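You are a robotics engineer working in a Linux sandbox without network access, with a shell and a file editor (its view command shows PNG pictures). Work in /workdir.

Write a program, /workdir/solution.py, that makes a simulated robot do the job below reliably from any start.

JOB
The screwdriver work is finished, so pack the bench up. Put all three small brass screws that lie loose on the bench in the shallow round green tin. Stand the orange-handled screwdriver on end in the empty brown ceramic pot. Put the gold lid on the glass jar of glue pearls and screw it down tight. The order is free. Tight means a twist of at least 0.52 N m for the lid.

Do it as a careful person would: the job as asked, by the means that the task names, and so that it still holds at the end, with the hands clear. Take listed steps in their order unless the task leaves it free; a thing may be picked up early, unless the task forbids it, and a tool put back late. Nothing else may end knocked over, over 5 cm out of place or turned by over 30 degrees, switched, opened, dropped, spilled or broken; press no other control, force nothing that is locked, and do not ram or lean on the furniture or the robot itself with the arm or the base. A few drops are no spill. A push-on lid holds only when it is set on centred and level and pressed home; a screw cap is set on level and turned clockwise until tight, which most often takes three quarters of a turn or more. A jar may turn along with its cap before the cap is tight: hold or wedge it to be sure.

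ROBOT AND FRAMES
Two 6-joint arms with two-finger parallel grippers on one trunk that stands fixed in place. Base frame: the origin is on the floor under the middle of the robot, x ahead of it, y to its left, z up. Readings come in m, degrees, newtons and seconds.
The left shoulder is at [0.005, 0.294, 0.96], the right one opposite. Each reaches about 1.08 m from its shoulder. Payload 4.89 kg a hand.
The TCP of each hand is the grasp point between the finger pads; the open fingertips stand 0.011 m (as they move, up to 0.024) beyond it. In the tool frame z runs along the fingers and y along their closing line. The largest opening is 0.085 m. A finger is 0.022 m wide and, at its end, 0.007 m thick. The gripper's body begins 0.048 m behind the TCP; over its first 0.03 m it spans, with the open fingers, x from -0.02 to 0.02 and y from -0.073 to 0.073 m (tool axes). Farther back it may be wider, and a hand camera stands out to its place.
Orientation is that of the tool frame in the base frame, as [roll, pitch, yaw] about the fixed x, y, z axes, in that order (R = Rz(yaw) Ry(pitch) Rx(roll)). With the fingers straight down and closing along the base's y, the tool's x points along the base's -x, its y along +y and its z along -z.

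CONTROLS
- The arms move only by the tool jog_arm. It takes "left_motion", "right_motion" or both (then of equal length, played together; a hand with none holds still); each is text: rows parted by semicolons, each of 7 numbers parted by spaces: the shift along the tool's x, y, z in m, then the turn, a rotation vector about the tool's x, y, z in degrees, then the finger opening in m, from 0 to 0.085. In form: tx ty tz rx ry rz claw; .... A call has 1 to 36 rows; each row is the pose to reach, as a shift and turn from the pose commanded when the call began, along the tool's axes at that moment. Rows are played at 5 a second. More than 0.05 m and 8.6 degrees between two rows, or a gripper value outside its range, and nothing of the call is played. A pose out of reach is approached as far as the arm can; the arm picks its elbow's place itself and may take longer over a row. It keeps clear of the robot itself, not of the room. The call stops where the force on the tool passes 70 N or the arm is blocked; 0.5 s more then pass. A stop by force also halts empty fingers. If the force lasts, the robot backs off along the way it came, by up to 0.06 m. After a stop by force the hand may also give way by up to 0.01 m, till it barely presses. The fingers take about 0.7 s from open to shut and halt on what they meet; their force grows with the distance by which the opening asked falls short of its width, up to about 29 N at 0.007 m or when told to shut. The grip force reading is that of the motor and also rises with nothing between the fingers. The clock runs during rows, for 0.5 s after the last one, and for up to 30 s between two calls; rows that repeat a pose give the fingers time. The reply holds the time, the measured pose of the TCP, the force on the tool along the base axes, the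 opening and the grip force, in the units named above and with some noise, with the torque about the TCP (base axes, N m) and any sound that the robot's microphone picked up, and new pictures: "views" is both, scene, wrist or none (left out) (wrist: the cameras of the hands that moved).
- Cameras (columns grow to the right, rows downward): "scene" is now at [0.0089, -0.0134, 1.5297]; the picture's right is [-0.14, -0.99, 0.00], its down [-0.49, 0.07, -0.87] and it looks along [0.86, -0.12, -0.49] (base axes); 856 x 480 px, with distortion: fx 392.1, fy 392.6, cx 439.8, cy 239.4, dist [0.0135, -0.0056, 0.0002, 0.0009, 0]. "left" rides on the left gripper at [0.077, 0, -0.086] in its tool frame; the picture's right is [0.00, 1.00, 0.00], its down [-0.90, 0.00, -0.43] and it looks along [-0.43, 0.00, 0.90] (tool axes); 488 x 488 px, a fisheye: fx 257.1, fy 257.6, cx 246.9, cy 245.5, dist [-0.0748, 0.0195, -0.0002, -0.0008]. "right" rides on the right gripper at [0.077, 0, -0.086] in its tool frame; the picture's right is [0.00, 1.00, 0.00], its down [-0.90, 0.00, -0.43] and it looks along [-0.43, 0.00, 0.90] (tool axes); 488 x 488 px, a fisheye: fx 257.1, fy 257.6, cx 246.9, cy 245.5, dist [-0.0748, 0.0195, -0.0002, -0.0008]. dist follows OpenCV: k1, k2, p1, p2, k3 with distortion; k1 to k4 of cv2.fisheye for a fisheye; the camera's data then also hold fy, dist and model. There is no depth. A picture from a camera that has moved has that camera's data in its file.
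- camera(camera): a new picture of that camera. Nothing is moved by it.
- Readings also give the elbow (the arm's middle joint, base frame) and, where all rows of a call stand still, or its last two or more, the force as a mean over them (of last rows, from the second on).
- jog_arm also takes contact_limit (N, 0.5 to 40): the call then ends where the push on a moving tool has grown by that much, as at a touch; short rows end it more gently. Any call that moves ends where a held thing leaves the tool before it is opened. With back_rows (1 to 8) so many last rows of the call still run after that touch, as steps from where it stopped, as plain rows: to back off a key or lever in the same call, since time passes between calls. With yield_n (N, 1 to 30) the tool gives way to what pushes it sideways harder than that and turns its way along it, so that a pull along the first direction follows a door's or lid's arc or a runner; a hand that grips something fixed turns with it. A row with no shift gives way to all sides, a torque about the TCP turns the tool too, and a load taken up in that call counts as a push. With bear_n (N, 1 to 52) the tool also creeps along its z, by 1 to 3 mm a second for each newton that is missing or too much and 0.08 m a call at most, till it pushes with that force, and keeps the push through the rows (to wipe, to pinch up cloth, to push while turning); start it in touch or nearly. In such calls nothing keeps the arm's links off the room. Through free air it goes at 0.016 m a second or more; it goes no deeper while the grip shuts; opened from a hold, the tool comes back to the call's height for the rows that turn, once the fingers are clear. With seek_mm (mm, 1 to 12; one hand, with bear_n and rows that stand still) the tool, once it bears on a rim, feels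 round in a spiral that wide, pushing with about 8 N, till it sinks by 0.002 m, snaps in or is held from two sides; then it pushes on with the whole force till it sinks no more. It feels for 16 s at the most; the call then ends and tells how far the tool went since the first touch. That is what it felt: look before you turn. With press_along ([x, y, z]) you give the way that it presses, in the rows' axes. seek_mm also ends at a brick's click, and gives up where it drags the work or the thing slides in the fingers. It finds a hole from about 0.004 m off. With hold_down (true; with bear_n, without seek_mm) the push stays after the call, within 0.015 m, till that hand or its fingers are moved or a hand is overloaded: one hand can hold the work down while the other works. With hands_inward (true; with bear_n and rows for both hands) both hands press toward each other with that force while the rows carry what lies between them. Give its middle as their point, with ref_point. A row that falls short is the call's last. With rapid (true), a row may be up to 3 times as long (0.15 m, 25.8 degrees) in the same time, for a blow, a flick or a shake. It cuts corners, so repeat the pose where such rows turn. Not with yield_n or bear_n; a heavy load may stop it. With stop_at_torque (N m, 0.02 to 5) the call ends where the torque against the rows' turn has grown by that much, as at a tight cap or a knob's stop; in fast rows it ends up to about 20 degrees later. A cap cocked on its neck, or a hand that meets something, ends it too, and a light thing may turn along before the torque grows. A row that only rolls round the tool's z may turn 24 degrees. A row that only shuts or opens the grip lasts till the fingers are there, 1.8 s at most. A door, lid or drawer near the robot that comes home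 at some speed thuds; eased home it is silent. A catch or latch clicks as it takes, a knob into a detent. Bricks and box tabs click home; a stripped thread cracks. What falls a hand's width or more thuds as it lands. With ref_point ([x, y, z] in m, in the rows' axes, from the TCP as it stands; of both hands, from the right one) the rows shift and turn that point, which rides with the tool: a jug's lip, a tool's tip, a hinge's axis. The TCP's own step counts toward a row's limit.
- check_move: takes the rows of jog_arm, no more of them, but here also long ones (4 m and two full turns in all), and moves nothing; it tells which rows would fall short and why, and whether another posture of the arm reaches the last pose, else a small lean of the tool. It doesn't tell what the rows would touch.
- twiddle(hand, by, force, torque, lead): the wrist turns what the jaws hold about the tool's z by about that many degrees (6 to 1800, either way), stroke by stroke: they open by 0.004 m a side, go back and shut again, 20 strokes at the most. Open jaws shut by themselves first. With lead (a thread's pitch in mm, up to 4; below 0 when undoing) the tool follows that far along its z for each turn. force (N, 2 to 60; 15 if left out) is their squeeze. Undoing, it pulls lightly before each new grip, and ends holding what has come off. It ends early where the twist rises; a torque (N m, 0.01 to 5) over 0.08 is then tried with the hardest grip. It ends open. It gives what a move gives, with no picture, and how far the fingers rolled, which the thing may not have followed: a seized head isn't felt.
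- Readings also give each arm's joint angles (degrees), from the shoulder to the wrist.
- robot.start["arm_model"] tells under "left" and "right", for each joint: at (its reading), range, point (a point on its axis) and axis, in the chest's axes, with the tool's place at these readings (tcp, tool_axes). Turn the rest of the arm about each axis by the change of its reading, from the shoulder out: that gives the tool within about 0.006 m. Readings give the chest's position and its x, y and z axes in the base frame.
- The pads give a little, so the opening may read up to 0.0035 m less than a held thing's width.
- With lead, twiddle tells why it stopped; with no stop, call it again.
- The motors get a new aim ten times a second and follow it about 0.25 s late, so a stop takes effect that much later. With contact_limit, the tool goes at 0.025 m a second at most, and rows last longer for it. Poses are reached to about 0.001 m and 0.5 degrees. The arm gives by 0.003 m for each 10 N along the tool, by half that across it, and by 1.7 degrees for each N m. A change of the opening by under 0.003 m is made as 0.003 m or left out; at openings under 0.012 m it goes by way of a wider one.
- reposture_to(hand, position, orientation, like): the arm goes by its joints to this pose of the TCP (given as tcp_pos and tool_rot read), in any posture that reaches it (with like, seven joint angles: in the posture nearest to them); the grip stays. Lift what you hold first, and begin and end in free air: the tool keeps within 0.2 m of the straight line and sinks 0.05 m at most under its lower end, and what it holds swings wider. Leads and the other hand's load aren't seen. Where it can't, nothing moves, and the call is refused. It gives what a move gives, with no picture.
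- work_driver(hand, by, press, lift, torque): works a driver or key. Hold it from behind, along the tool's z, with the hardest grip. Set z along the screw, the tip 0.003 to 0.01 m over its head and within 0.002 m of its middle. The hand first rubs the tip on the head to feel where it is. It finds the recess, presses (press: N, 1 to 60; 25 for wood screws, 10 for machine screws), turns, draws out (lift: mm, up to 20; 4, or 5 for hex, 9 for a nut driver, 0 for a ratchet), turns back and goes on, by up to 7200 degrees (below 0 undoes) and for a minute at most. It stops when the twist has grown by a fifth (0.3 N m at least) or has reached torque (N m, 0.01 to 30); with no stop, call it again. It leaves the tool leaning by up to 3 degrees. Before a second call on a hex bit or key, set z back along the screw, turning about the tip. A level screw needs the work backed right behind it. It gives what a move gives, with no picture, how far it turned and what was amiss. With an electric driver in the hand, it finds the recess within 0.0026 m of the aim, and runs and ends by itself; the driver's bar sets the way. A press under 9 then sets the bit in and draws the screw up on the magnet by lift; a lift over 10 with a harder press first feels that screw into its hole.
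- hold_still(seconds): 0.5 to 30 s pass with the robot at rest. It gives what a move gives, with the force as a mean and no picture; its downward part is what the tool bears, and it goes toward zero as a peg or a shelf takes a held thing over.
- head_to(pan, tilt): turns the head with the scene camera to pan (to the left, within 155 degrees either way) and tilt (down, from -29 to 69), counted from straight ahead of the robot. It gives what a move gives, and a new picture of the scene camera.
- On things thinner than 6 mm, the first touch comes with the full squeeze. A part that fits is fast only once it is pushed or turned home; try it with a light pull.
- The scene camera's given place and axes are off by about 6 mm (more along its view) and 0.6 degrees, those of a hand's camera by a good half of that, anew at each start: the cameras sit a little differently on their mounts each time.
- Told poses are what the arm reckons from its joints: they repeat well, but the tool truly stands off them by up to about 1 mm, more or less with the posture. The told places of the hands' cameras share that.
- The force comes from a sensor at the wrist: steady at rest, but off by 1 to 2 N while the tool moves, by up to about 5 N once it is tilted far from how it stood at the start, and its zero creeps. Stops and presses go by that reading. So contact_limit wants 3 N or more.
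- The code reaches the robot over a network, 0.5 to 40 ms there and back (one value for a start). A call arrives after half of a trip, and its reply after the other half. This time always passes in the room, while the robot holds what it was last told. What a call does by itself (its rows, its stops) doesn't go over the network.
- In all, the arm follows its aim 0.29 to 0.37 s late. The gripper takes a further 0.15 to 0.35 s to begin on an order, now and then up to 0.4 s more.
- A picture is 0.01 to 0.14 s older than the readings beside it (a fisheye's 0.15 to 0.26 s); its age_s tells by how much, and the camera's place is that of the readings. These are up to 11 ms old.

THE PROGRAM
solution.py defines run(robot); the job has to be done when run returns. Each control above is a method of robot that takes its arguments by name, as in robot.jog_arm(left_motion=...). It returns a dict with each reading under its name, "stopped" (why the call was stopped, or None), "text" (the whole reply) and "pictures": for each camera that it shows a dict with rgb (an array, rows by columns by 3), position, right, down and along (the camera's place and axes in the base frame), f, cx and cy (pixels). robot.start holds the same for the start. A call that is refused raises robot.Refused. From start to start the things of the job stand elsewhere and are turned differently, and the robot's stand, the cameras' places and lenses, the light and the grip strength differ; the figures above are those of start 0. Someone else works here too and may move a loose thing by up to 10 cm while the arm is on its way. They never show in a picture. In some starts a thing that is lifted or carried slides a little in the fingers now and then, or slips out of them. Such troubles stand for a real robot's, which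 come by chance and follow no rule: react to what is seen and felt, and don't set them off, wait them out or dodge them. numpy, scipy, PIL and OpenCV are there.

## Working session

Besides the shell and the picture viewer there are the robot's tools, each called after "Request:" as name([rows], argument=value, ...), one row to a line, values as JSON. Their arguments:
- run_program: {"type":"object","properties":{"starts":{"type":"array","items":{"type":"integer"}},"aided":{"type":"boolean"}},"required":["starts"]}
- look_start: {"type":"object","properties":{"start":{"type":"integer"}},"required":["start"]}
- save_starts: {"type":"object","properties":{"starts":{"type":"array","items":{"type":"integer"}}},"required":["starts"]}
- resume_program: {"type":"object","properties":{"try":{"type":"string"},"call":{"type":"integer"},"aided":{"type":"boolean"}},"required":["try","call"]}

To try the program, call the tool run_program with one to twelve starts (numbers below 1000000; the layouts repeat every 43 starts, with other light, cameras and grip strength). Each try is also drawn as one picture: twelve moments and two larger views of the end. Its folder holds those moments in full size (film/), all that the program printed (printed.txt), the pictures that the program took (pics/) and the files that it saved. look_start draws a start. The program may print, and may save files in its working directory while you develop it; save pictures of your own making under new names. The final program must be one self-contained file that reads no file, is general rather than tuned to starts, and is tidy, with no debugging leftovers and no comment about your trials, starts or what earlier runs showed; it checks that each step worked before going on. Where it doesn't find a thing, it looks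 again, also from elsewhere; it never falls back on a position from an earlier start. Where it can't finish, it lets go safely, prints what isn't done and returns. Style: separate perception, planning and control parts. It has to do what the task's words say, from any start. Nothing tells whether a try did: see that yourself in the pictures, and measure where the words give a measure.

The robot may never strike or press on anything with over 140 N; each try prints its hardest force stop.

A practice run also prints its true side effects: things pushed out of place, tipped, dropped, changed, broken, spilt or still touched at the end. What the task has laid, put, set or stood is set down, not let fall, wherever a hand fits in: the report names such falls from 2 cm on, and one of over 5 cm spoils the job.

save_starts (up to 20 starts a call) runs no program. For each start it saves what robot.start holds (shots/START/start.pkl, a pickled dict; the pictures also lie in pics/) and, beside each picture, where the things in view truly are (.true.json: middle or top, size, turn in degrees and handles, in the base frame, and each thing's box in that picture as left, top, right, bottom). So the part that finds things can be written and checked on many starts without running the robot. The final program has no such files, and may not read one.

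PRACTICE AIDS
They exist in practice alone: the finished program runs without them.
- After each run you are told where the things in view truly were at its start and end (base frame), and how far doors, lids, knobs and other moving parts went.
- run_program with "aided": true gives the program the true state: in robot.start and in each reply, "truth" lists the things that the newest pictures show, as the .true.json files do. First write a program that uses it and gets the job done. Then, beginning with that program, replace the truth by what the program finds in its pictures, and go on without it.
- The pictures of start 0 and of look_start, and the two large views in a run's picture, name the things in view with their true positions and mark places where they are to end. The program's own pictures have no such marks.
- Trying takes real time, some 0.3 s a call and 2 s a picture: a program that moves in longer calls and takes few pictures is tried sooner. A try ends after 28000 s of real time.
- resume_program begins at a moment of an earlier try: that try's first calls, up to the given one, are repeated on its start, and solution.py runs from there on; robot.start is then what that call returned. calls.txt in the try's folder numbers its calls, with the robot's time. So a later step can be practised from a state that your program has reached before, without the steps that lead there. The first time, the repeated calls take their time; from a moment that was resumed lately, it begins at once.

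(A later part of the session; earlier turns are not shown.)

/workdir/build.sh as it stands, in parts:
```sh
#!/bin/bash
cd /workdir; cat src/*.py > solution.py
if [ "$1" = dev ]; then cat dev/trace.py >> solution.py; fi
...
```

```bash
cd /workdir && sed -n 1011,1440p solution.py
```

```text
        return Load(thing, np.linalg.inv(self.pose) @ thing.frame, self.width, self.pose)


def finger_depth(axes, opening):
    """How far the lowest corner of a finger lies under the TCP."""
    slope_x, slope_y, slope_z = np.moveaxis(axes[..., 2, :], -1, 0)
    return 0.011 * np.abs(slope_x) + (opening / 2 + 0.007) * np.abs(slope_y) - slope_z * fingertip(opening)


def resting_poses(points, axes, openings):
    """Poses in which the open fingers rest on the bench and, as they shut, pinch over the points."""
    low_corner = -0.009 * np.clip(axes[:, 2, 0] / 0.35, -1, 1)
    poses = pose_holding(points, axes, np.outer(low_corner, [1.0, 0.0, 0.0]) + [0.0, 0.0, fingertip(SHUT) - 0.003])
    poses[:, 2, 3] = points[:, 2] + finger_depth(axes, openings)
    return poses


def screw_grasps(screw):
    """With the fingertips down on the bench: best upright and from the sides, just under the head.

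    Fingers that close askew swing the screw round, best at its middle; far askew, they may shoot it away.
    In a rolled hand the upper finger may pass over it.
    """
    skew, along, half_turn, lean, roll, slack = combinations_of(
        (0, 10, -10, 20, -20, 32, -32, 43, -43, 52, -52, 62, -62, 75, -75, 90), (0.014, 0.009, 0.0, -0.005, -0.011),
        (0, 180), np.arange(-48.0, 33.0, 8.0), (0, 5, -5, 10, -10), (0.007, 0.0035))
    places, radii = np.transpose(SCREW.spine)
    aside = np.max(np.abs((places - along[:, None]) * np.sin(np.radians(skew))[:, None]) + radii, axis=1)
    openings = np.ceil((aside + slack) / 0.002) * 0.004
    upper_finger = (2 * aside + 0.007) * np.sin(np.radians(np.abs(roll)))
    points = screw.place + along[:, None] * screw.frame[:3, 0]
    poses = resting_poses(points, tool_axes(screw.heading + skew + half_turn, lean, roll), openings)
    off_best = np.abs(along - 0.009 * (np.abs(skew) < 45)) / 0.02
    costs = (np.interp(np.abs(skew), (0, 20, 43, 52, 75, 90), (0.0, 0.4, 1.4, 3.5, 14.0, 10.0)) + (lean / 32) ** 2
             + np.abs(roll / 7) ** 3 + (np.maximum(upper_finger - 0.0035, 0.0) / 0.001) ** 2
             + off_best * np.where(lean, 3.0, 1.0) + 0.7 * (slack < 0.005))
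    return Grasp(poses, openings, np.full(len(poses), SCREW_HOLD), costs)[(np.abs(skew) < 45) | (along == 0)]


def driver_grasps(driver):
    """At the collar, best leaning toward the butt so that the hand still points down once it is upright."""
    lean, roll, opening = combinations_of((-30, -15, 0, *range(15, 46, 5)), range(-20, 21, 10), (0.055, 0.043))
    about_axis = Rotation.from_rotvec(roll[:, None] * driver.frame[:3, 0], degrees=True).as_matrix()
    axes = about_axis @ tool_axes(driver.heading, -lean)
    collar = driver.place + COLLAR * driver.frame[:3, 0]
    poses = pose_holding(collar + DRIVER.axis_height * UP, axes, [0.0, 0.0, 0.012])
    above_bench = collar[2] + finger_depth(axes, 0.03) + 0.002
    poses = backed(poses, np.maximum((above_bench - poses[:, 2, 3]) / -axes[:, 2, 2], 0.0)[:, None])
    costs = np.minimum(((lean - 27) / 12) ** 2, 3.0 - lean / 30) + (roll / 12) ** 2 + 0.5 * (opening < 0.05)
    return Grasp(poses, opening, np.full(len(poses), 0.028), costs)


def round_grasps(thing, height):
    """Across a round thing from above, with the TCP at this height over its foot."""
    heading, lean = combinations_of(np.arange(0.0, 360.0, 10.0), np.arange(-24.0, 25.0, 6.0))
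    poses = make_pose(thing.place + height * UP, tool_axes(heading, lean))
    widths = np.full(len(poses), 2 * thing.kind.radius - 0.001)
    return Grasp(poses, np.minimum(widths + 0.023, OPEN), widths, (lean / 8) ** 2)


def grasps_for(thing):
    if thing.kind is SCREW:
        return screw_grasps(thing)
    if thing.kind is DRIVER:
        return driver_grasps(thing)
    return round_grasps(thing, LID_GRIP if thing.kind is LID else JAR_GRIP)


@dataclass(frozen=True)
class Goals:
    """Frames in which a thing may end and their costs, in or on a target or on the bare bench.

    It is lowered there from `rise` above, and counts as set down if it touches within `leeway`.
    """
    frames: np.ndarray
    costs: np.ndarray
    rise: float
    leeway: float
    target: Thing = None


def bench_goals(places, headings=(0.0,)):
    if not places:
        raise OutOfReach("there is no bare place on the bench")
    frames = np.array([level_pose(place, heading) for place in places for heading in headings])
    return Goals(frames, np.zeros(len(frames)), CARRY_HEIGHT, 0.006)


def tin_goals(tin, taken):
    """Places on the tin's floor, along a radius, where the fingers keep off the points that are taken."""
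    bearing, half_turn, offset = combinations_of(np.arange(0.0, 360.0, 20.0), (0, 180), (0.015, 0.004))
    places = tin.place + TIN_FLOOR * UP + offset[:, None] * direction(bearing)
    frames = np.array([level_pose(place, heading) for place, heading in zip(places, bearing + half_turn)])
    local = transform(np.linalg.inv(frames), taken)
    gaps = np.max(np.abs(local[..., :2]) - (0.015, 0.024), axis=-1).min(axis=-1, initial=1.0)
    return Goals(frames, 2.0 * ramp(-gaps, -0.004, 0.008) + 0.5 * (offset < 0.01), 0.04, 0.022, tin)


def jar_goals(jar):
    """The lid on the jar's neck."""
    frames = np.array([level_pose(jar.place + LID_SEAT * UP, heading) for heading in np.arange(0.0, 360.0, 10.0)])
    return Goals(frames, np.zeros(len(frames)), 0.022, 0.004, jar)


def pot_goals(pot):
    """The screwdriver upright, its butt on the pot's floor."""
    middle = pot.place + (POT_FLOOR + DRIVER.length / 2) * UP
    axes = np.array([turn(UP, heading) @ turn(LEFT, -90.0) for heading in np.arange(0.0, 360.0, 10.0)])
    frames = pose_holding(middle, axes, DRIVER.axis_height * UP)
    return Goals(frames, np.zeros(len(frames)), POT.height + 0.01, 0.02, pot)


class SeatSearch:
    """The odds of where the jar's neck lies, as offsets from where it was seen."""

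    def __init__(self):
        self.offsets = Grid.around((0.0, 0.0), 0.007, 0.0005).points(0.0)
        self.odds = np.exp(-np.sum(self.offsets ** 2, axis=-1) / (2 * 0.0025 ** 2))

    def likeliest(self):
        return self.offsets[np.unravel_index(np.argmax(blur(self.odds, 1.5)), self.odds.shape)]

    def missed(self, offset, hint):
        """Takes in that the lid landed on the rim at this offset, and a hint on which side the neck lies."""
        ways = self.offsets - at_height(offset, 0.0)
        distances = np.linalg.norm(ways, axis=-1) + 1e-4
        self.odds *= np.exp(2.0 * ways @ hint / (np.linalg.norm(hint) + 0.01) / distances)
        self.odds *= (0.15 + 0.85 * ramp(distances, 0.001, 0.0018)) / self.odds.max()


@dataclass(frozen=True)
class Capping:
    """One hand holds the jar in pose `hold`; the other turns the lid in strokes of `sweep` from `heading`."""
    holder: object
    hold: np.ndarray
    turner: object
    heading: float
    sweep: float
    cost: float


class Planner:
    """Chooses poses and ways that the arms can reach and that keep clear of everything known."""

    VOXEL = 0.004
    HOPELESS = 50.0  # the cost from which a grasp is not worth a try

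    def __init__(self, bench, hands):
        self.bench, self.hands = bench, hands
        self.relief, self.field = None, None
        self.shunned = []

    def _clutter_distance(self, points):
        if self.relief is not self.bench.relief:
            self.relief = self.bench.relief
            skip, skirt = round(self.VOXEL / Bench.AREA.cell), round(PLINTH / Bench.AREA.cell)
            plinths = PLINTH * ndimage.binary_dilation(self.relief > 0.02, iterations=skirt)
            free = np.maximum(self.relief, plinths)[::skip, ::skip, None] <= np.arange(0.0, 0.16, self.VOXEL)
            free[-1, 0, 0] = False
            self.field = (ndimage.distance_transform_edt(free) - 0.5) * self.VOXEL
        index = (points - [*Bench.AREA.corner, self.bench.level]) / self.VOXEL
        return ndimage.map_coordinates(self.field, np.moveaxis(index, -1, 0), order=1, mode="nearest")

    @staticmethod
    def body(hand, joints, opening, load=None):
        """Balls that cover the arm, hand and load, and which of them may come down to the bench."""
        tips = np.vstack([finger_balls(opening)] + ([load.balls()] if load else []))
        tool = np.vstack([tips, hand_balls(opening)])
        links, link_radii = hand.arm.link_balls(joints)
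        centres = np.concatenate([transform(hand.arm.poses(joints), tool[:, :3]), links], axis=-2)
        radii = np.concatenate([tool[:, 3], link_radii])
        return centres, radii, np.arange(len(radii)) < len(tips)

    def room(self, hand, joints, opening, load=None, but=(), other_body=None):
        """The least gap between the arm in each of these postures and anything but the things `but`.

        The other arm counts as it stands now, unless its body is given.
        """
        centres, radii, may_touch = self.body(hand, joints, opening, load)
        gaps = np.minimum.reduce([centres[..., 2] - self.bench.level + 0.016 * may_touch,
                                  self._clutter_distance(centres),
                                  self.bench.clearance(centres, (*but, load and load.thing))]) - radii
        if other_body is None:
            other = next(each for each in self.hands if each is not hand)
            other_body = self.body(other, other.joints, other.width, other.load)
        low, high = centres.min(axis=(0, 1)) - 0.12, centres.max(axis=(0, 1)) + 0.12
        for centre, radius in zip(*other_body[:2]):
            if np.all((low < centre) & (centre < high)):
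                gaps = np.minimum(gaps, np.linalg.norm(centres - centre, axis=-1) - radii - radius)
        return np.minimum(gaps.min(axis=-1), hand.arm.own_room(joints, opening))

    def strain(self, hand, stages, opening, wrist=1, margin=0.014, overlap=0.004, **surroundings):
        """The cost of passing through the stages, for each of many ways; infinite where it can't be done.

        The models are drawn large, so a little overlap (in all, or in each stage) is costly but allowed.
        """
        joints = hand.arm.solve(np.stack(stages, axis=1), wrist)
        slack = hand.arm.slack(joints).min(axis=1)
        usable = (slack > 0) & (np.abs(np.diff(joints, axis=1)).max(axis=(1, 2), initial=0) < 90)
        costs = np.full(len(slack), np.inf)
        if usable.any():
            room = self.room(hand, joints[usable].reshape(-1, 6), opening, **surroundings).reshape(-1, len(stages))
            least = room.min(axis=1)
            tightness = (np.maximum(margin - least, 0) / 0.007) ** 2 + (np.minimum(least + 0.003, 0) / 0.002) ** 2
            costs[usable] = np.where(np.all(room + overlap > 0, axis=1), tightness, np.inf)
        return costs + (np.maximum(12 - slack, 0) / 12) ** 2

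    @staticmethod
    def _travel(hand, poses):
        return np.nan_to_num(np.abs(hand.arm.solve(poses) - hand.joints).max(axis=-1)) / 250

    def shun(self, pose, penalty):
        """Makes grasps in poses like this one, or like it with the fingers swapped, dearer from now on."""
        self.shunned.append((pose, penalty))

    def _shun_costs(self, poses):
        return sum(penalty * (np.linalg.norm((poses - rolled(pose, angle)) * [1, 1, 1, 10], axis=(1, 2)) < 0.35)
                   for pose, penalty in self.shunned for angle in (0.0, 180.0))

    def _snag_costs(self, thing, poses, opening, width):
        """What it costs that the closing fingers may catch hold of something else."""
        pads = np.vstack([finger_balls(each) for each in np.linspace(opening, width, 5)])
        centres = transform(poses, pads[:, :3])
        gaps = np.minimum(self._clutter_distance(centres), self.bench.clearance(centres, (thing,))) - pads[:, 3]
        return (np.minimum(gaps.min(axis=1), 0) / 0.0015) ** 2

    def _grasp_costs(self, hand, thing, grasps):
        """What each grasp costs this hand. A screw may be felt for in a tight spot; failures make room dearer."""
        costs = grasps.cost + self._travel(hand, backed(grasps.pose, HOVER)) + self._shun_costs(grasps.pose)
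        failures = sum(apart(pose[:3, 3], thing.place) < 0.04 for pose, _ in self.shunned)
        by_feel = {}
        if thing.kind is SCREW:
            by_feel = dict(margin=min(0.01 + 0.002 * failures, 0.018), overlap=np.array([0.012, 0.012, 0.0]))
        for opening in np.unique(grasps.opening):
            poses = grasps.pose[grasps.opening == opening]
            stages = [poses, backed(poses, HOVER / 2), backed(poses, HOVER)]
            costs[grasps.opening == opening] += (self.strain(hand, stages, opening, but=(thing,), **by_feel)
                                                 + self._snag_costs(thing, poses, opening, grasps.width[0]))
        return costs

    def _release_costs(self, hand, load, goals):
        poses = goals.frames @ np.linalg.inv(load.local)
        in_tin = goals.target is not None and goals.target.kind is TIN
        near = dict(but=(load.thing,) if in_tin else (load.thing, goals.target), margin=0.006 if in_tin else 0.014)
        lowering = [shifted(poses, 0.004 * UP), shifted(poses, goals.rise * UP)]
        leaving = [backed(poses, HOVER / 3), backed(poses, HOVER)]
        return poses, goals.costs + np.maximum(self.strain(hand, lowering, load.release_opening, load=load, **near),
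                                               self.strain(hand, leaving, load.release_opening, **near))

    def transfer(self, thing, goals):
        """The best hand and grasp for taking the thing to one of the goals, or None."""
        grasps, best, least = grasps_for(thing), None, self.HOPELESS
        batches = np.array_split(np.argsort(grasps.cost), math.ceil(len(grasps.cost) / 500))
        for batch, hand in itertools.product((grasps[numbers] for numbers in batches), self.hands):
            if batch.cost[0] >= least:
                break
            costs, workable = self._grasp_costs(hand, thing, batch), 0
            for number in np.argsort(costs):
                if costs[number] >= least or workable >= 15:
                    break
                cost = costs[number] + self._release_costs(hand, batch[number].load(thing), goals)[1].min()
                workable += cost < np.inf
                if cost < least:
                    best, least = (hand, replace(batch[number], cost=cost)), cost
        return best

    def release(self, hand, goals):
        """The pose in which the hand best lets go of its load."""
        poses, costs = self._release_costs(hand, hand.load, goals)
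        if not np.isfinite(costs).any():
            raise Trouble(f"there is no way to set the {hand.load.thing.kind.name} down there")
        return poses[np.argmin(costs + self._travel(hand, poses))]

    def peek(self, hand, hover):
        """A pose beside the hover from which the hand's camera sees past the load."""
        shifts = np.array([0.0, 0.02, 0.035, 0.05])
        poses = shifted(hover, -shifts[:, None] * at_height(hover[:3, 0], 0.0))
        return poses[np.argmin(self.strain(hand, [poses], hand.width, margin=0.008, load=hand.load) - 40 * shifts)]

    def nudge(self, screw):
        """The best hand for tipping a standing screw over with shut fingers, and its poses before and after."""
        headings = np.arange(0.0, 360.0, 20.0)
        push = direction(headings + 90.0)
        over = make_pose(screw.place + (fingertip(SHUT) + 0.014) * UP, tool_axes(headings))
        before, after = shifted(over, -0.022 * push), shifted(over, 0.005 * push)
        costs = self.bench.pitfalls(screw.place + 0.04 * push, 0.05, screw) + np.array(
            [self.strain(hand, [backed(before, HOVER), before, after], SHUT) for hand in self.hands])
        if not np.isfinite(costs).any():
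            raise Trouble("no hand can tip the standing screw over")
        side, number = np.unravel_index(np.argmin(costs), costs.shape)
        return self.hands[side], before[number], after[number]

    def vantage(self, hand, point, height, heading=None):
        """The cost and pose of the best look down on a point from this height."""
        headings, lean, pull = combinations_of(
            np.arange(0.0, 360.0, 10.0), (0.0, -12.0, -24.0), np.arange(0.0, 0.26, 0.02))
        eyes = at_height(point, self.bench.level + height) - pull[:, None] * direction(
            heading_of(point - hand.arm.base))
        axes = tool_axes(headings, lean)
        poses = pose_holding(eyes, axes, CAMERA_PLACE)
        sight = np.einsum("nji,nj->ni", axes, at_height(point, self.bench.level) - eyes)
        toward_fingers = np.degrees(np.arctan2(-sight[:, 0], sight[:, 2]))
        detour = self._travel(hand, poses) if heading is None else np.abs(wrap(headings - heading)) / 25
        costs = self.strain(hand, [poses, shifted(poses, -0.02 * UP)], OPEN) + detour + pull / 0.04 - lean / 20
        costs += np.maximum(np.abs(toward_fingers - 3) - 15, 0) / 4
        return costs.min(), poses[np.argmin(costs)]

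    def capping(self, jar, but=()):
        """The best way to hold the jar where it stands and turn its lid, or None."""
        headings = np.arange(0.0, 360.0, 10.0)
        caps = make_pose(jar.place + (LID_SEAT + LID_GRIP - 0.004) * UP, tool_axes(headings))
        holds = backed(make_pose(jar.place + JAR_HOLD * UP, tool_axes(headings, -80.0)), 0.005)
        approach = [backed(holds, distance) for distance in np.linspace(0.0, HOLD_HOVER, 7)]
        but, options = (jar, *but), []
        for holder, turner in itertools.permutations(self.hands):
            hold_costs = self._shun_costs(holds) + self.strain(
                holder, approach, OPEN, wrist=-1, margin=0.017, but=but, other_body=self.body(turner, PARKED, OPEN))
            for hold, hold_cost in zip(holds[np.isfinite(hold_costs)], hold_costs[np.isfinite(hold_costs)]):
                holding = self.body(holder, holder.arm.solve(hold, -1), 2 * JAR.radius)
                cap_costs = self.strain(turner, [caps, backed(caps, HOVER)], REGRIP_OPENING,
                                        but=but, other_body=holding)
                for steps, price in ((9, 0.0), (6, 0.7)):
                    worst = np.max([np.roll(cap_costs, step) for step in range(steps + 1)], axis=0)
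                    options.append(Capping(holder, hold, turner, headings[np.argmin(worst)], 10.0 * steps,
                                           hold_cost + worst.min() + price))
        return min((option for option in options if option.cost < np.inf), key=lambda option: option.cost,
                   default=None)

    def free_places(self, thing, margin):
        """Places in reach of both arms with a margin of bare bench around them, the nearest first."""
        grid = Grid.between((self.bench.edge + 0.07, -0.15), (max(0.8, self.bench.edge + 0.11), 0.3), 0.03)
        places = grid.points(self.bench.level).reshape(-1, 3)
        probes = places + 0.01 * UP
        clear = np.minimum(self.bench.clearance(probes, (thing,)), self._clutter_distance(probes)) > margin
        return sorted(places[clear], key=lambda place: apart(place, thing.place))

    def halfway(self, thing, goals):
        """Goals on the bare bench, with room around them, from which a hand can take the thing on to its goals."""
        spots = bench_goals(self.free_places(thing, 0.04), np.arange(0.0, 360.0, 45.0))
        balls = thing.kind.balls()
        centres = transform(spots.frames, balls[:, :3])
        gaps = np.minimum.reduce([self.bench.clearance(centres, (thing,)), self._clutter_distance(centres),
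                                  centres[..., 0] - self.bench.edge]) - balls[:, 3]
        costs = (4.0 * ramp(-gaps.min(axis=1), -0.06, -0.02) + np.abs(spots.frames[:, 1, 3]) / 0.3
                 + np.linalg.norm(spots.frames[:, :3, 3] - thing.place, axis=1) / 0.3)
        best, actual = np.argsort(costs)[:16], thing.frame
        for number in best:
            thing.frame = spots.frames[number]
            onward = self.transfer(thing, goals)
            costs[number] += onward[1].cost if onward else np.inf
        thing.frame = actual
        return Goals(spots.frames[best], costs[best], CARRY_HEIGHT, CARRY_HEIGHT)

    def work_place(self, jar, but=()):
        """Where the jar should stand to be screwed shut: where it is if that will do, else nearby."""
        best, least = None, np.inf
        for place in [jar.place] + self.free_places(jar, JAR.radius + 0.025):
            distance = apart(place, jar.place)
            price = 1.5 + distance / 0.1 if distance else 0.0
            if price >= least:
                break
            capping = self.capping(Thing(jar.kind, level_pose(place, 0.0)), (jar, *but))
            if capping and price + capping.cost < least and (not distance or self.transfer(jar, bench_goals([place]))):
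                best, least = place, price + capping.cost
        if best is None:
            raise Trouble("there is no place where both hands can work on the jar")
        return best

    def turning_place(self, hand, pot):
        """A pose near the pot with open bench around it, to which the hand can skim as it is."""
        here = hand.pose
        places = Grid.around(pot.place, 0.2, 0.025).points(here[2, 3]).reshape(-1, 3)
        costs = self.bench.pitfalls(places, 0.2, hand.load.thing) + 5 * np.linalg.norm(places - pot.place, axis=1)
        costs += 1.5 * ramp(-self._clutter_distance(places), -0.1, -0.03)
        best, least = here, 10.0
        for number, swing in itertools.product(np.argsort(costs), (0.0, 30.0, -30.0, 60.0, -60.0)):
            if costs[number] >= least:
                break
            pose = make_pose(places[number], turn(UP, swing) @ here[:3, :3])
            way = shifted(straight(here, pose, 0.04, 20.0), 0.025 * UP)[:, None]
            cost = costs[number] + abs(swing) / 150 + self.strain(hand, [pose[None]], hand.width, load=hand.load)[0]
            if cost < least and self.strain(hand, way, hand.width, overlap=-0.004, load=hand.load)[0] < np.inf:
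                best, least = pose, cost
        return best

    def route(self, hand, goal, but=()):
        """Poses from where the hand stands to the goal, by the best way that keeps clear."""
        start, opening = hand.pose, max(hand.opening, hand.width)
        ends = np.array([hand.joints, hand.arm.solve(goal, hand.wrist)])
        if not np.isfinite(ends).all():
            raise Trouble(f"a pose is out of the {hand.side} arm's reach")
        start_room, goal_room = self.room(hand, ends, opening, hand.load, but)

        def rooms(poses):
            """The room in each pose (none if it is out of reach), and how much is wanted there."""
            joints, room = hand.arm.solve(poses, hand.wrist), np.full(poses.shape[:-2], -1.0)
            usable = hand.arm.slack(joints) > min(0.0, *hand.arm.slack(ends)) - 1.0
            if usable.any():
                room[usable] = self.room(hand, joints[usable], opening, hand.load, but)
            from_start, from_goal = (np.linalg.norm((poses - end)[..., :3, 3], axis=-1) for end in (start, goal))
            return room, np.minimum(0.02, np.minimum(start_room + 0.12 * from_start, goal_room + 0.12 * from_goal))

        best, least = None, np.inf
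        for cost, poses in itertools.chain(self._ways(hand, start, goal, ends, rooms), self._detours(hand, goal, ends)):
            if cost >= least:
                break
            steady = np.abs(np.diff(np.vstack([ends[0], hand.arm.solve(poses, hand.wrist)]), axis=0)).max() < 30
            if steady:
                room, wanted = rooms(poses)
                cost += 40 * max((wanted - room).max() - 0.003, 0.0)
                if cost < least and room.min() > min(0.004, start_room - 0.002, goal_room - 0.002):
                    best, least = poses, cost
        if best is None:
            raise Trouble(f"there is no clear way for the {hand.side} arm")
        return best

    @staticmethod
    def _skim(poses, rooms):
        """The places of the poses, each raised just as far as it and its neighbours need to keep clear."""
        lifts = np.arange(0.0, 0.2, 0.0125)
        room, wanted = rooms(shifted(poses[:, None], lifts[:, None] * UP))
        needed = lifts[np.argmax(room > wanted - 0.001, axis=1)]
        return poses[:, :3, 3] + ndimage.maximum_filter1d(needed, 3)[:, None] * UP

    def _risk(self, load, track):
        middles = (track[1:] + track[:-1]) / 2
        harm = self.bench.pitfalls(middles, np.maximum(middles[:, 2] - load.taken_at[2, 3], 0.0), load.thing)
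        return harm @ np.linalg.norm(np.diff(track, axis=0), axis=1)

    def _ways(self, hand, start, goal, ends, rooms):
```

```bash
cd /workdir && sed -n 1441,1800p solution.py
```

```text
        """Yields costs and ways to the goal, the cheapest first: up and back, across in a bow, and down again.

        Empty hands go high. Loads keep low and off places where a slip would lose them.
        """
        (here, there), options = (start[:3, 3], goal[:3, 3]), []
        lowest, far = min(here[2], there[2]), apart(here, there) > 0.06
        wished = max(lowest, self.bench.level + TRAVEL_HEIGHT * (far and not hand.load))
        floors = {wished, *(lowest + lift for lift in (0.0, 0.02, 0.045, 0.08, 0.12, 0.17, 0.24))}
        bows = (0.0, 0.05, -0.05, 0.1, -0.1, 0.16, -0.16) if far else (0.0,)
        share = np.linspace(0.0, 1.0, 25)
        aside = np.sin(np.pi * share)[:, None] * direction(heading_of(there - here) + 90.0)
        turning = hand.arm.poses(np.linspace(*ends, len(share)))
        for floor, pull, bow in itertools.product(floors, (0.0, 0.05, 0.11, 0.2), bows):
            first, second = (at_height(end, max(end[2], floor)) - pull * (apart(end, hand.arm.base) > 0.6)
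                             * direction(heading_of(end - hand.arm.base)) for end in (here, there))
            track = np.linspace(first, second, len(share)) + bow * aside
            if hand.load and floor == lowest and not pull:
                track = self._skim(make_pose(track, turning[:, :3, :3]), rooms)
            cost = self._risk(hand.load, np.vstack([here, track, there])) if hand.load else abs(floor - wished)
            options.append((cost + 0.4 * pull + 0.2 * abs(bow), track))
        step, swing = (0.02, 5.0) if hand.load else (0.035, 7.0)
        rows_to_turn = [pose_gap(a, b)[1] / swing + 1e-6 for a, b in zip(turning, turning[1:])]
        for cost, track in sorted(options, key=lambda option: option[0]):
            rows = np.cumsum([0.0, *np.maximum(np.linalg.norm(np.diff(track, axis=0), axis=1) / step, rows_to_turn)])
            shares = np.interp(np.linspace(0.0, rows[-1], 1 + math.ceil(rows[-1])), rows, share)
            across = make_pose(np.column_stack([np.interp(shares, share, values) for values in track.T]),
                               hand.arm.poses(ends[0] + shares[:, None] * (ends[1] - ends[0]))[:, :3, :3])
            across[0, :3, :3], across[-1, :3, :3] = start[:3, :3], goal[:3, :3]
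            rise, descent = straight(start, across[0], step), straight(across[-1], goal, step)
            yield cost, np.concatenate([rise, across[1:], descent])

    @staticmethod
    def _detours(hand, goal, ends):
        """Yields ways out of tight corners: back along the fingers, then raised, folded and swung by the joints."""
        back, rise, fold, swing = combinations_of(
            (0.0, HOVER / 2, HOVER), (0.0, 2.5, 5.0, 9.0, 15.0, 24.0), (0.0, 12.0, 30.0), (0.0, 7.0, -7.0))
        costs = 2.0 + back + (rise + (fold + np.abs(swing)) / 3) / 20
        for n in np.argsort(costs):
            out = hand.arm.solve(backed(hand.pose, back[n]), hand.wrist)
            offset = np.array([swing[n], -rise[n] - fold[n] / 2, fold[n], fold[n] / 2 - rise[n], 0.0, 0.0])
            corners = (ends[0], out, out + offset, ends[1] + offset, ends[1])
            if np.isfinite(out).all():
                legs = [np.linspace(a, b, 2 + int(np.max(np.abs(b - a) / JOINT_STEPS)))[1:]
                        for a, b in zip(corners, corners[1:])]
                yield costs[n], np.concatenate([hand.arm.poses(np.vstack(legs)[:-1]), goal[None]])


# ======================================================================================
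# Control
# ======================================================================================

ROWS_PER_CALL = 36
EMPTY = 0.002
TOUCH, SNAG = 4.0, 6.5
THREAD_PITCH = 3.5
SNUG_TWIST = 0.2
TIGHT_TWIST = 0.72
ENOUGH_TWIST = 0.6


class Rig:
    """The robot and its latest readings."""

    def __init__(self, robot):
        self.robot = robot
        self.readings = dict(robot.start)

    def call(self, control, **arguments):
        try:
            reply = getattr(self.robot, control)(**arguments)
        except self.robot.Refused as refusal:
            raise Trouble(f"{control} was refused: {refusal}") from refusal
        self.readings.update(reply)
        return reply


class Hand:
    """Moves one arm and its gripper, and reads its sensors."""

    def __init__(self, rig, side):
        self.rig, self.side = rig, side
        self.arm = Arm(rig.robot.start, side)
        self.lens = Lens(rig.robot.start["pictures"][side])
        self.opening, self.load = OPEN, None
        self.slips = []  # the places where a screw left the fingers

    def _reading(self, name):
        return self.rig.readings[f"{self.side}_{name}"]

    @property
    def pose(self):
        axes = Rotation.from_euler("xyz", self._reading("tool_rot"), degrees=True).as_matrix()
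        return make_pose(self._reading("tcp_pos"), axes)

    @property
    def joints(self):
        return np.array(self._reading("joint angles"))[TURNING_JOINTS]

    @property
    def wrist(self):
        return 1 if self.joints[4] > 0 else -1

    @property
    def width(self):
        return self._reading("width")

    @property
    def holding(self):
        """Whether something keeps the fingers from closing as far as they were told."""
        return self.width > self.opening + EMPTY

    @property
    def force(self):
        return np.array(self._reading("contact_force"))

    @property
    def twist(self):
        """The torque on the tool about the vertical."""
        return self._reading("torque")[2]

    def look(self):
        return View(self.rig.call("camera", camera=self.side)["pictures"][self.side], self.lens, self.width)

    def _jog(self, poses, **options):
        local = np.linalg.inv(self.pose) @ poses
        rows = np.column_stack([local[:, :3, 3],
                                Rotation.from_matrix(local[:, :3, :3]).as_rotvec(degrees=True),
                                np.full(len(poses), self.opening)])
        text = ";".join(" ".join(f"{value:.5f}" for value in row) for row in rows)
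        stopped = self.rig.call("jog_arm", **{f"{self.side}_motion": text}, **options)["stopped"] or ""
        if self.load:
            kind = self.load.thing.kind
            slid = kind is not SCREW and self.width < self.load.width - 0.003
            if "left the tool" in stopped or slid or not self.holding:
                self.slips += [self.pose[:3, 3]] * (kind is SCREW)
                self.let_go(lower_first=self.holding)
                raise Trouble(f"the {kind.name} slipped in the fingers")
        if stopped and "asked" not in stopped:
            raise Trouble(f"the {self.side} arm was stopped: {stopped}")
        return bool(stopped)

    def follow(self, poses, **options):
        """Plays the poses and comes to rest; True if a touch or twist that was asked for ended it."""
        poses = np.concatenate([poses, poses[-1:]])
        for part in np.array_split(poses, math.ceil(len(poses) / ROWS_PER_CALL)):
            if self._jog(part, **options):
                return True
        length, angle = pose_gap(self.pose, poses[-1])
        if length > 0.015 or angle > 5.0:
            raise Trouble(f"the {self.side} arm fell short by {length:.3f} m, {angle:.0f} degrees")
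        return False

    def move(self, pose, step=0.015):
        self.follow(straight(self.pose, pose, step))

    def settle(self, pose):
        """Takes out what a long move has left over."""
        for _ in range(2):
            length, angle = pose_gap(self.pose, pose)
            if length > 0.0012 or angle > 0.8:
                self.move(pose)

    def feel(self, pose):
        """Goes straight toward the pose, slowly at the end; True if it touched something on the way."""
        poses = straight(self.pose, pose, 0.0015)
        early, late = poses[:-12], poses[-12:]
        return self.follow(np.concatenate([early[2::3], late]), contact_limit=TOUCH)

    def press(self, force):
        """Keeps pushing along the fingers until the hand is moved again."""
        self._jog(np.array([self.pose] * 8), bear_n=force, hold_down=True)

    def sense(self):
        """The force and the torque on the tool, as means over a few readings at rest."""
        readings = []
        for _ in range(4):
            self.rig.call("hold_still", seconds=0.5)
            readings.append([self.force, self._reading("torque")])
        return np.mean(readings, axis=0)

    def set_opening(self, opening):
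        self.opening = opening
        self._jog(np.array([self.pose] * 3))

    def grip(self, width, name):
        """Shuts the fingers on something that should have this width."""
        self.set_opening(SHUT)
        if abs(self.width - width) > 0.005:
            raise Trouble(f"the fingers shut to {self.width:.4f} m, which is not the {name}")

    def pinch(self):
        """Shuts the fingers by steps, while their tips brush the bench.

        That way a screw swings round between them, or is held gently by its ends.
        """
        before, axes = self.force, self.pose[:3, :3]
        for opening in (*np.arange(self.opening - 0.006, 0.012, -0.006), SHUT):
            rise = finger_depth(axes, max(opening, SCREW_HOLD)) - finger_depth(axes, self.opening)
            self.move(shifted(self.pose, rise * UP))
            self.set_opening(opening)
            if apart(self.force, before) > SNAG:
                raise Trouble("a finger catches on something beside the screw")
            if self.holding and (opening == SHUT or self._reading("grip_force") > 8.0):
                return
        raise Trouble("the fingers shut without the screw")

    def let_go(self, lower_first=False):
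        """Opens just enough to free the load, if need be after lowering it to a touch, and draws back."""
        load, self.load = self.load, None
        if lower_first:
            self.feel(shifted(self.pose, -0.2 * UP))
        self.set_opening(load.release_opening)
        self.move(backed(self.pose, HOVER), 0.008)

    def reposture(self, joints):
        pose = self.arm.poses(joints)
        like = np.zeros(7)
        like[TURNING_JOINTS] = joints
        angles = Rotation.from_matrix(pose[:3, :3]).as_euler("xyz", degrees=True)
        self.rig.call("reposture_to", hand=self.side, position=pose[:3, 3].tolist(),
                      orientation=angles.tolist(), like=like.tolist())
        if np.abs(self.joints - joints).max() > 10.0:
            raise Trouble(f"the {self.side} arm did not take up its posture")

    def spin(self, sweep):
        """Turns clockwise under a light push; True if a rising twist ended it."""
        poses = np.array([rolled(self.pose, angle) for angle in np.arange(3.0, sweep + 1.0, 3.0)])
        return self._jog(poses, bear_n=5.0, stop_at_torque=SNUG_TWIST)

    def unscrew(self, most):
        """Undoes the cap in the fingers; True if it has come off and is held."""
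        reply = self.rig.call("twiddle", hand=self.side, by=-most, force=40, torque=1.2, lead=-THREAD_PITCH)
        return "come off" in (reply["stopped"] or "")

    def wrench(self, sweep, step=2.0):
        """Turns clockwise in small steps until it is tight or the twist grows no more; returns the twist."""
        zero, twists = self.twist, [0.0]
        while len(twists) * step <= sweep and twists[-1] < TIGHT_TWIST:
            self._jog(np.array([rolled(self.pose, step)] * 3))
            twists.append(self.twist - zero)
            if len(twists) > 6 and max(twists[-5:]) < max(twists[:-5]) + 0.02:
                break
        return max(twists)


STATIONS = {"left": ((0.70, 0.39, -30), (0.86, 0.35, -70), (0.86, 0.20, -110), (0.60, 0.25, 0), (0.68, 0.12, 20),
                     (0.86, 0.06, 110)),
            "right": ((0.68, -0.52, 30), (0.86, -0.43, 110), (0.68, -0.32, -20), (0.86, -0.22, -110),
                      (0.86, -0.07, -70), (0.62, -0.12, 10))}
STATION_SHIFTS = ((0.0, 0.0), (0.02, 0.05), (0.03, -0.05), (-0.03, 0.02))
LOOK_SHIFTS = ((0.0, 0.0, 0.0), (0.01, 0.06, 0.0), (0.01, -0.06, 0.0))
SURVEY_HEIGHT = 0.27
JAR_WEIGHT = 2.1
SEATING_PUSH = 5.0
PINCH_TRIES, SEAT_TRIES = 6, 12
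LEAST_TURN, MOST_TURN = 150.0, 450.0


class Worker:
    """The robot's skills. Each checks its own outcome and draws back before it reports trouble."""

    def __init__(self, robot):
        rig = Rig(robot)
        self.hands = [Hand(rig, side) for side in ("left", "right")]
        self.bench = Bench()
        self.planner = Planner(self.bench, self.hands)
        self.surveys = 0
        self.lifted = defaultdict(list)  # for each kind of thing, the places where one was taken up

    def go(self, hand, pose, but=()):
        hand.follow(self.planner.route(hand, pose, but))

    def look(self, hand):
        view = hand.look()
        self.bench.review(view)
        return view

    def park(self, but=None):
        """Draws the arms back; the one that is left out stays, unless its wrist is flipped."""
        for hand in self.hands:
            if (hand is not but or hand.wrist < 0) and np.abs(hand.joints - PARKED).max() > 10.0:
                self.go(hand, hand.arm.poses(PARKED if hand.wrist > 0 else SIDEWAYS))
                if hand.wrist < 0:
                    hand.reposture(PARKED)

    def survey(self):
        """Looks the whole bench over, from other places each time, and models it anew."""
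        shift, views = STATION_SHIFTS[self.surveys % len(STATION_SHIFTS)], []
        height = SURVEY_HEIGHT + (0.06 if self.lifted[DRIVER.name] else 0.0)
        for hand in self.hands:
            self.park(but=hand)
            hand.opening = OPEN
            for x, y, heading in STATIONS[hand.side]:
                cost, pose = self.planner.vantage(hand, np.array([x + shift[0], y + shift[1], 0.0]), height, heading)
                if cost < np.inf:
                    self.go(hand, pose)
                    views.append(hand.look())
        self.park()
        if not self.surveys:
            self.bench.calibrate(views)
        self.surveys += 1
        self.bench.find_things(views, self.lifted, [place for hand in self.hands for place in hand.slips])

    def inspect(self, thing, hand=None, heading=None):
        """Looks down on a thing from close by, if need be from several sides, and corrects its place.

        Returns the view that showed it.
        """
        height = max(0.2, thing.kind.height + 0.15)
        if not hand:
            hand = min(self.hands, key=lambda each: self.planner.vantage(each, thing.place, height)[0])
            self.park(but=hand)
        hand.opening = OPEN
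        for shift in LOOK_SHIFTS[:1] if thing.doubtful else LOOK_SHIFTS:
            cost, pose = self.planner.vantage(hand, thing.place + shift, height, heading)
            if cost < np.inf:
                self.go(hand, pose)
                view = self.look(hand)
                with contextlib.suppress(OutOfSight):
                    self.bench.relocate(thing, view)
                    return view
        raise OutOfSight(f"the {thing.kind.name} does not show where it was expected")

    def _hover_over(self, thing, goals):
        """Brings a hand over the thing, going by what its own camera sees; returns it and its grasp."""
        looked, hidden = [], False
        while True:
            plan = self.planner.transfer(thing, goals)
            if not plan:
                raise OutOfReach(f"no hand can take the {thing.kind.name} where it belongs")
            hand, grasp = plan
            hover = backed(grasp.pose, HOVER)
            length, angle = pose_gap(hand.pose, hover)
            ready = hand in looked and (hidden or looked.count(hand) > 1 or length < 0.015 and angle < 15.0)
            self.park(but=hand)
            hand.opening = float(grasp.opening)
            self.go(hand, hover)
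            if ready:
                return hand, grasp
            try:
                self.bench.relocate(thing, self.look(hand))
            except OutOfSight:
                self.inspect(thing, hand)
                hidden = True
            looked.append(hand)

    def _close_on(self, hand, thing, grasp):
        on_bench = thing.kind is SCREW
        hand.feel(backed(grasp.pose, -0.004 * on_bench))
        if (grasp.pose[:3, 3] - hand.pose[:3, 3]) @ grasp.pose[:3, 2] > 0.0035:
            self.planner.shun(grasp.pose, 7.0)
            raise Trouble(f"the fingers met something on their way to the {thing.kind.name}")
        if on_bench:
            hand.pinch()
            askew = abs(grasp.pose[:3, 1] @ thing.frame[:3, 0]) > 0.6
            if askew and hand.width < SCREW_HOLD:
                raise Trouble("the screw has swung round, but is barely held")
        else:
            hand.settle(grasp.pose)
            hand.grip(grasp.width, thing.kind.name)
```

```bash
cd /workdir && sed -n 1801,2113p solution.py
```

```text
    def pick(self, thing, goals):
        """Takes the thing up in a grasp that suits the goals; returns the hand."""
        for tries_left in reversed(range(PINCH_TRIES if thing.kind is SCREW else 1)):
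            hand, grasp = self._hover_over(thing, goals)
            try:
                self._close_on(hand, thing, grasp)
                break
            except Trouble:
                self.planner.shun(grasp.pose, 1.0)
                hand.set_opening(float(grasp.opening))
                hand.move(backed(hand.pose, HOVER))
                if not tries_left:
                    raise
        gripped = shifted(hand.pose, grasp.pose[:3, 1] * ((grasp.pose - hand.pose)[:3, 3] @ grasp.pose[:3, 1]))
        hand.load = Load(thing, np.linalg.inv(gripped) @ thing.frame, hand.width, hand.pose)
        self.lifted[thing.kind.name].append(thing.place)
        hand.move(shifted(hand.pose, CARRY_HEIGHT * UP), 0.008)
        return hand

    def place(self, hand, goals_now):
        """Carries the load to the best of its goals, looks at the target again and sets the load down."""
        goals = goals_now()
        target = goals.target and goals.target.kind
        if target is POT:
            self.go(hand, self.planner.turning_place(hand, goals.target))
        if target:
            hover = shifted(self.planner.release(hand, goals), goals.rise * UP)
            self.go(hand, self.planner.peek(hand, hover))
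            view = self.look(hand)
            if target is POT and not butt_shows(hand.pose @ hand.load.local, view):
                raise Trouble("the screwdriver has shifted in the fingers")
            self.bench.relocate(goals.target, view)
            goals = goals_now()
        pose = self.planner.release(hand, goals)
        self.go(hand, shifted(pose, goals.rise * UP), (goals.target,))
        if target is JAR:
            self.seat_lid(hand, pose)
        else:
            self.lower(hand, pose, goals.rise, goals.leeway)
        if target is POT and butt_shows(hand.pose @ hand.load.local, hand.look()):
            hand.move(shifted(pose, goals.rise * UP))
            raise Trouble("the screwdriver has missed the pot")
        hand.load.thing.frame = hand.pose @ hand.load.local
        hand.let_go()

    @staticmethod
    def lower(hand, pose, rise, leeway):
        """Lowers the load from `rise` above the pose until it touches, which it must do within `leeway`."""
        hand.settle(shifted(pose, rise * UP))
        if not hand.feel(shifted(pose, -0.015 * UP)) or hand.pose[2, 3] - pose[2, 3] > leeway:
            hand.move(shifted(pose, rise * UP))
            raise Trouble(f"the {hand.load.thing.kind.name} did not come to rest at the height where it should")

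    @staticmethod
    def seat_lid(hand, pose):
        """Feels the lid onto the neck, where it shows its seat by its depth and by taking up the jar's weight.

        While it lands on the rim instead, the torque tells on which side the neck lies.
        """
        search, unladen, deep_landings = SeatSearch(), None, 0
        for _ in range(SEAT_TRIES):
            offset = search.likeliest()
            above = shifted(pose, offset + 0.015 * UP)
            hand.move(above)
            hand.settle(above)
            (*_, free_force), free_torque = hand.sense()
            unladen = free_force if unladen is None else unladen
            if not hand.feel(shifted(above, -0.028 * UP)):
                break
            hand.press(max(SEATING_PUSH + unladen, 1.0))
            toward_neck = np.cross(UP, hand.sense()[1] - free_torque)
            landed = hand.pose
            deep = landed[2, 3] - pose[2, 3] < 0.0035
            deep_landings += deep
            hand.move(shifted(landed, 0.006 * UP))
            weight = max(unladen, free_force) - hand.sense()[0][2]
            if weight > (0.45 if deep else 0.75) * JAR_WEIGHT or deep_landings == 3:
                if hand.feel(shifted(landed, -0.015 * UP)):
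                    return
            if not deep:
                search.missed(offset, toward_neck)
        hand.move(shifted(pose, 0.015 * UP))
        raise Trouble("the lid does not find its seat on the jar")

    def topple(self, screw):
        """Tips over a screw that stands on its head."""
        hand, before, after = self.planner.nudge(screw)
        self.park(but=hand)
        hand.opening = SHUT
        self.go(hand, backed(before, HOVER))
        if not hand.feel(before):
            hand.feel(after)
        hand.move(backed(hand.pose, HOVER))

    def carry(self, thing, goals_now):
        """Takes the thing to one of its goals, by way of the bench's middle if no one hand can."""
        try:
            hand = self.pick(thing, goals_now())
        except OutOfReach:
            halfway = self.planner.halfway(thing, goals_now())
            self.place(self.pick(thing, halfway), lambda: halfway)
            hand = self.pick(thing, goals_now())
        self.place(hand, goals_now)

    def take_hold(self, capping, jar):
        """Grips the jar from the side, while the other hand's camera makes sure of its place."""
        holder = capping.holder
        self.park()
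        holder.opening = OPEN
        holder.reposture(SIDEWAYS)
        planned = jar.place.copy()
        self.go(holder, backed(capping.hold, HOLD_HOVER))
        self.inspect(jar, capping.turner, capping.heading)
        hold = shifted(capping.hold, jar.place - planned)
        holder.settle(backed(hold, HOLD_HOVER))
        if holder.feel(hold):
            self.planner.shun(hold, 3.0)
            raise Trouble("the fingers met something on their way to the jar")
        holder.grip(2 * JAR.radius - 0.001, "jar")

    def screw_down(self, capping, jar):
        """Runs the lid down stroke by stroke, then tightens it; returns the twist that was measured."""
        turner = capping.turner
        self.inspect(jar, turner, capping.heading)
        start = make_pose(jar.place + (LID_SEAT + LID_GRIP - 0.002) * UP, tool_axes(capping.heading))
        turner.opening = 0.08
        self.go(turner, backed(start, HOVER))
        turner.settle(backed(start, HOVER))
        try:
            if turner.feel(start):
                raise Trouble("the fingers met something on their way to the lid")
            turned, snug = 0.0, False
            while not snug and turned < MOST_TURN:
                self._regrip(turner, start)
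                snug = turner.spin(capping.sweep)
                turned += roll_between(start, turner.pose)
            if not LEAST_TURN < turned < MOST_TURN:
                self._take_lid_off(turner)
                raise Trouble("the lid does not run in its thread")
            for _ in range(2):
                self._regrip(turner, start)
                twist = turner.wrench(capping.sweep)
                if twist > ENOUGH_TWIST:
                    return twist
            raise Trouble("the lid does not get tight")
        finally:
            if not turner.load:
                turner.set_opening(REGRIP_OPENING)
                turner.move(backed(turner.pose, HOVER))

    @staticmethod
    def _regrip(turner, start):
        if turner.opening == SHUT:
            turner.set_opening(REGRIP_OPENING)
            turner.move(start)
        turner.settle(start)
        turner.grip(2 * LID.radius - 0.001, "lid")

    @staticmethod
    def _take_lid_off(turner):
        if turner.unscrew(MOST_TURN + 180.0):
            lid = Thing(LID, level_pose(turner.pose[:3, 3] - LID_GRIP * UP, 0.0))
            turner.load = Load(lid, np.linalg.inv(turner.pose) @ lid.frame, turner.width, turner.pose)
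            turner.move(backed(turner.pose, 0.02))

    def give_up_hold(self, capping):
        """Lets go of the jar; a lid that had to come off again goes to a bare spot of the bench."""
        holder, turner = capping.holder, capping.turner
        if holder.wrist < 0:
            holder.set_opening(OPEN)
            holder.move(backed(holder.pose, HOLD_HOVER), 0.008)
        if turner.load:
            self.park(but=turner)
            spots = bench_goals(self.planner.free_places(turner.load.thing, 0.06)[:12], np.arange(0.0, 360.0, 30.0))
            self.place(turner, lambda: spots)

    def put_back(self, hand):
        """Returns the load to where it was taken up, or failing that sets it down on the spot."""
        try:
            way = self.planner.route(hand, shifted(hand.load.taken_at, 0.025 * UP))
            if not hand.follow(way, contact_limit=3 * TOUCH):
                self.lower(hand, hand.load.taken_at, 0.025, 0.025)
                hand.let_go()
        finally:
            if hand.load:
                hand.let_go(lower_first=True)

    def empty_hands(self):
        for hand in self.hands:
            if hand.load:
                self.put_back(hand)


# ======================================================================================
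# The job
# ======================================================================================

SCREW_COUNT = 3
TRIES_BY_ROUND = (6, 3)


class Job:
    """The three parts of the job, each of which can be taken up again after trouble."""

    def __init__(self, robot):
        self.worker = Worker(robot)
        self.bench, self.planner = self.worker.bench, self.worker.planner
        self.tried_places = []
        self.lid_is_tight = False

    def the(self, kind):
        for thing in self.bench.all_of(kind):
            return thing
        raise Trouble(f"the {kind.name} was not found")

    def next_screw(self):
        """The best sighting of a screw, those tried before coming last; a doubtful one is looked at first."""
        for screw in sorted(self.bench.all_of(SCREW), key=lambda thing: -thing.fit + 0.1 * sum(
                apart(thing.place, place) < 0.01 for place in self.tried_places)):
            self.tried_places.append(screw.place)
            try:
                if screw.doubtful:
                    self.worker.inspect(screw)
                return screw
            except OutOfSight:
                self.bench.things.remove(screw)
        for screw in self.bench.standing:
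            self.worker.topple(screw)
        raise Trouble("no further screw was found lying on the bench")

    def pack_screws(self):
        tin = self.the(TIN)
        while True:
            count, taken = screws_in(tin, self.worker.inspect(tin))
            if min(count, len(self.worker.lifted[SCREW.name])) >= SCREW_COUNT:
                return
            screw = self.next_screw()
            self.worker.carry(screw, lambda: tin_goals(tin, taken))
            self.bench.things.remove(screw)

    def move_jar(self, jar, place):
        if apart(jar.place, place) > 0.015:
            self.worker.carry(jar, lambda: bench_goals([place]))

    def seal_jar(self):
        jar = self.the(JAR)
        if not self.lid_is_tight:
            self.worker.inspect(jar)
            self.worker.park()
            self.move_jar(jar, self.planner.work_place(jar, self.bench.all_of(LID)))
            if jar.kind is not SHUT_JAR:
                lid = self.the(LID)
                self.worker.carry(lid, lambda: jar_goals(jar))
                self.bench.things.remove(lid)
                jar.kind = SHUT_JAR
            capping = self.planner.capping(jar)
            if not capping:
                raise Trouble("the hands cannot both work on the jar where it stands")
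            try:
                self.worker.take_hold(capping, jar)
                twist = self.worker.screw_down(capping, jar)
                self.lid_is_tight = True
                print(f"The lid is tight at {twist:.2f} N m.")
            finally:
                self.worker.give_up_hold(capping)
            self.worker.park()
        if self.worker.lifted[JAR.name]:
            self.move_jar(jar, self.worker.lifted[JAR.name][0])

    def stand_driver(self):
        pot = self.the(POT)
        if pot.kind is FULL_POT:
            return
        driver = self.the(DRIVER)
        self.worker.inspect(pot)
        self.worker.carry(driver, lambda: pot_goals(pot))
        self.bench.things.remove(driver)
        pot.kind = FULL_POT
        hand = min(self.worker.hands, key=lambda each: apart(each.pose[:3, 3], pot.place))
        if not collar_shows(pot, [hand.look()]):
            raise Trouble("the screwdriver does not show in the pot")

    @staticmethod
    def attempt(*steps):
        """Takes the steps in turn and tells whether they all went through; no fault may leave a load aloft."""
        try:
            for step in steps:
                step()
        except Exception as trouble:
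            print(f"Trouble: {trouble}.")
            return False
        return True

    def run(self):
        undone = {self.pack_screws: "all three screws in the tin",
                  self.seal_jar: "the lid tight on the jar, and the jar in its place",
                  self.stand_driver: "the screwdriver on end in the pot"}
        up_to_date = False
        for part in [part for tries in TRIES_BY_ROUND for part in undone for _ in range(tries)]:
            if part in undone:
                preparations = () if up_to_date else (self.worker.empty_hands, self.worker.survey)
                up_to_date = self.attempt(*preparations, part)
                if up_to_date:
                    print(f"Done: {undone.pop(part)}.")
        self.attempt(self.worker.empty_hands)
        self.attempt(self.worker.park)
        for aim in undone.values():
            print(f"Not done: {aim}.")


def run(robot):
    Job(robot).run()
```

```bash
cd /workdir && python3 - <<'E'
import re,glob
for f in sorted(glob.glob('src/*.py')):
    s=open(f).read()
    print(f, repr(s[:20]), repr(s[-12:]))
E
ls runs | grep -E "start(28|71)$"; for r in $(ls runs | grep -E "start(28|71)$"); do echo == $r; cat runs/$r/printed.txt | head; [ -f runs/$r/trace.txt ] && grep -n -E "transfer|grasp|pinch|Trouble" runs/$r/trace.txt | head -30; done
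```

```text
src/00_head.py '"""Packs up the benc' 't Rotation\n\n'
src/10_geometry.py '\n# =================' ' radius)])\n\n'
src/15_shapes.py '\n\nOPEN, SHUT = 0.085' 'tack(parts)\n'
src/20_view.py '\n\n# ================' 'tance) ** 2\n'
src/21_calib.py '\n\ndef match_specks(v' 'turn height\n'
src/22_kinds.py '\n\ndef contrast(tone,' '0.6)), 0.2)\n'
src/24_bench.py '\n\n@dataclass(eq=Fals' '] > 0.00012\n'
src/30_arm.py '\n# =================' 'nan=-90.0)\n\n'
src/38_grasps.py '\n\n@dataclass(frozen=' 'cost: float\n'
src/40_planner.py '\n\nclass Planner:\n   ' 'oal[None]])\n'
src/50_control.py '\n\n# ================' 'max(twists)\n'
src/60_worker.py '\n\nSTATIONS = {"left"' '_back(hand)\n'
src/70_job.py '\n\n# ================' 'obot).run()\n'
012_start28
013_start28
022_start28
024_start28
030_start71
== 012_start28
edge 0.6640000000000001
left 0.38 0.0 12.1
left 0.22 0.04 15.3
left 0.04 0.0 19.1
right -0.54 0.0 28.1
right -0.38 0.02 31.3
right -0.21 0.0 34.5
right -0.04 0.0 40.7
== 013_start28
edge 0.6640000000000001
left 0.27 0.05; left 0.04 0.08; right -0.43 0.03; right -0.2 0.04; right -0.07 0.04; == 022_start28
Trouble: the fingers met something on their way to the screw.
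Trouble: the screw does not show where it was expected.
Trouble: no hand can take the screw where it belongs.
Trouble: the screw does not show where it was expected.
Trouble: the fingers shut to 0.0000 m, which is not the screw.
Trouble: the fingers met something on their way to the screw.
Trouble: no hand can take the screw where it belongs.
Trouble: no hand can take the screw where it belongs.
Not done: the screws are not all in the tin.
calls 408 time 1211.3 cpu 365
43:transfer screw cpu 33
49:transfer screw cpu 35
73:transfer screw cpu 41
79:transfer screw cpu 44
103:transfer screw cpu 48
109:transfer screw cpu 50
159:transfer screw cpu 82
209:transfer screw cpu 114
215:transfer screw cpu 117
219:transfer screw cpu 117
265:transfer screw cpu 159
311:transfer lid cpu 211
317:transfer lid cpu 212
450:transfer screwdriver cpu 217
456:transfer screwdriver cpu 220
488:transfer screw cpu 223
494:transfer screw cpu 228
553:transfer screw cpu 277
559:transfer screw cpu 279
616:transfer screw cpu 322
620:transfer screw cpu 322
673:transfer screw cpu 364
677:transfer screw cpu 364
== 024_start28
Trouble: the screw slipped out of the fingers.
Trouble: the fingers met something on their way to the screw.
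calls 280 time 734.7 cpu 133
42:transfer screw cpu 31
48:transfer screw cpu 33
103:transfer screw cpu 69
109:transfer screw cpu 69
135:transfer screw cpu 72
141:transfer screw cpu 73
168:transfer screw cpu 76
175:transfer screw cpu 78
181:transfer screw cpu 80
187:transfer screw cpu 83
193:transfer screw cpu 84
199:transfer screw cpu 86
205:transfer screw cpu 88
211:transfer screw cpu 90
260:transfer screw cpu 121
266:transfer screw cpu 123
299:transfer lid cpu 126
305:transfer lid cpu 126
406:transfer screwdriver cpu 130
412:transfer screwdriver cpu 133
== 030_start71
calls 185 time 516.5 cpu 91
44:transfer screw cpu 32
51:transfer screw cpu 34
81:transfer screw cpu 37
88:transfer screw cpu 39
122:transfer screw cpu 43
129:transfer screw cpu 49
135:transfer screw cpu 53
142:transfer screw cpu 58
148:transfer screw cpu 62
156:transfer screw cpu 68
198:transfer lid cpu 77
205:transfer lid cpu 78
295:transfer screwdriver cpu 83
302:transfer screwdriver cpu 88
```

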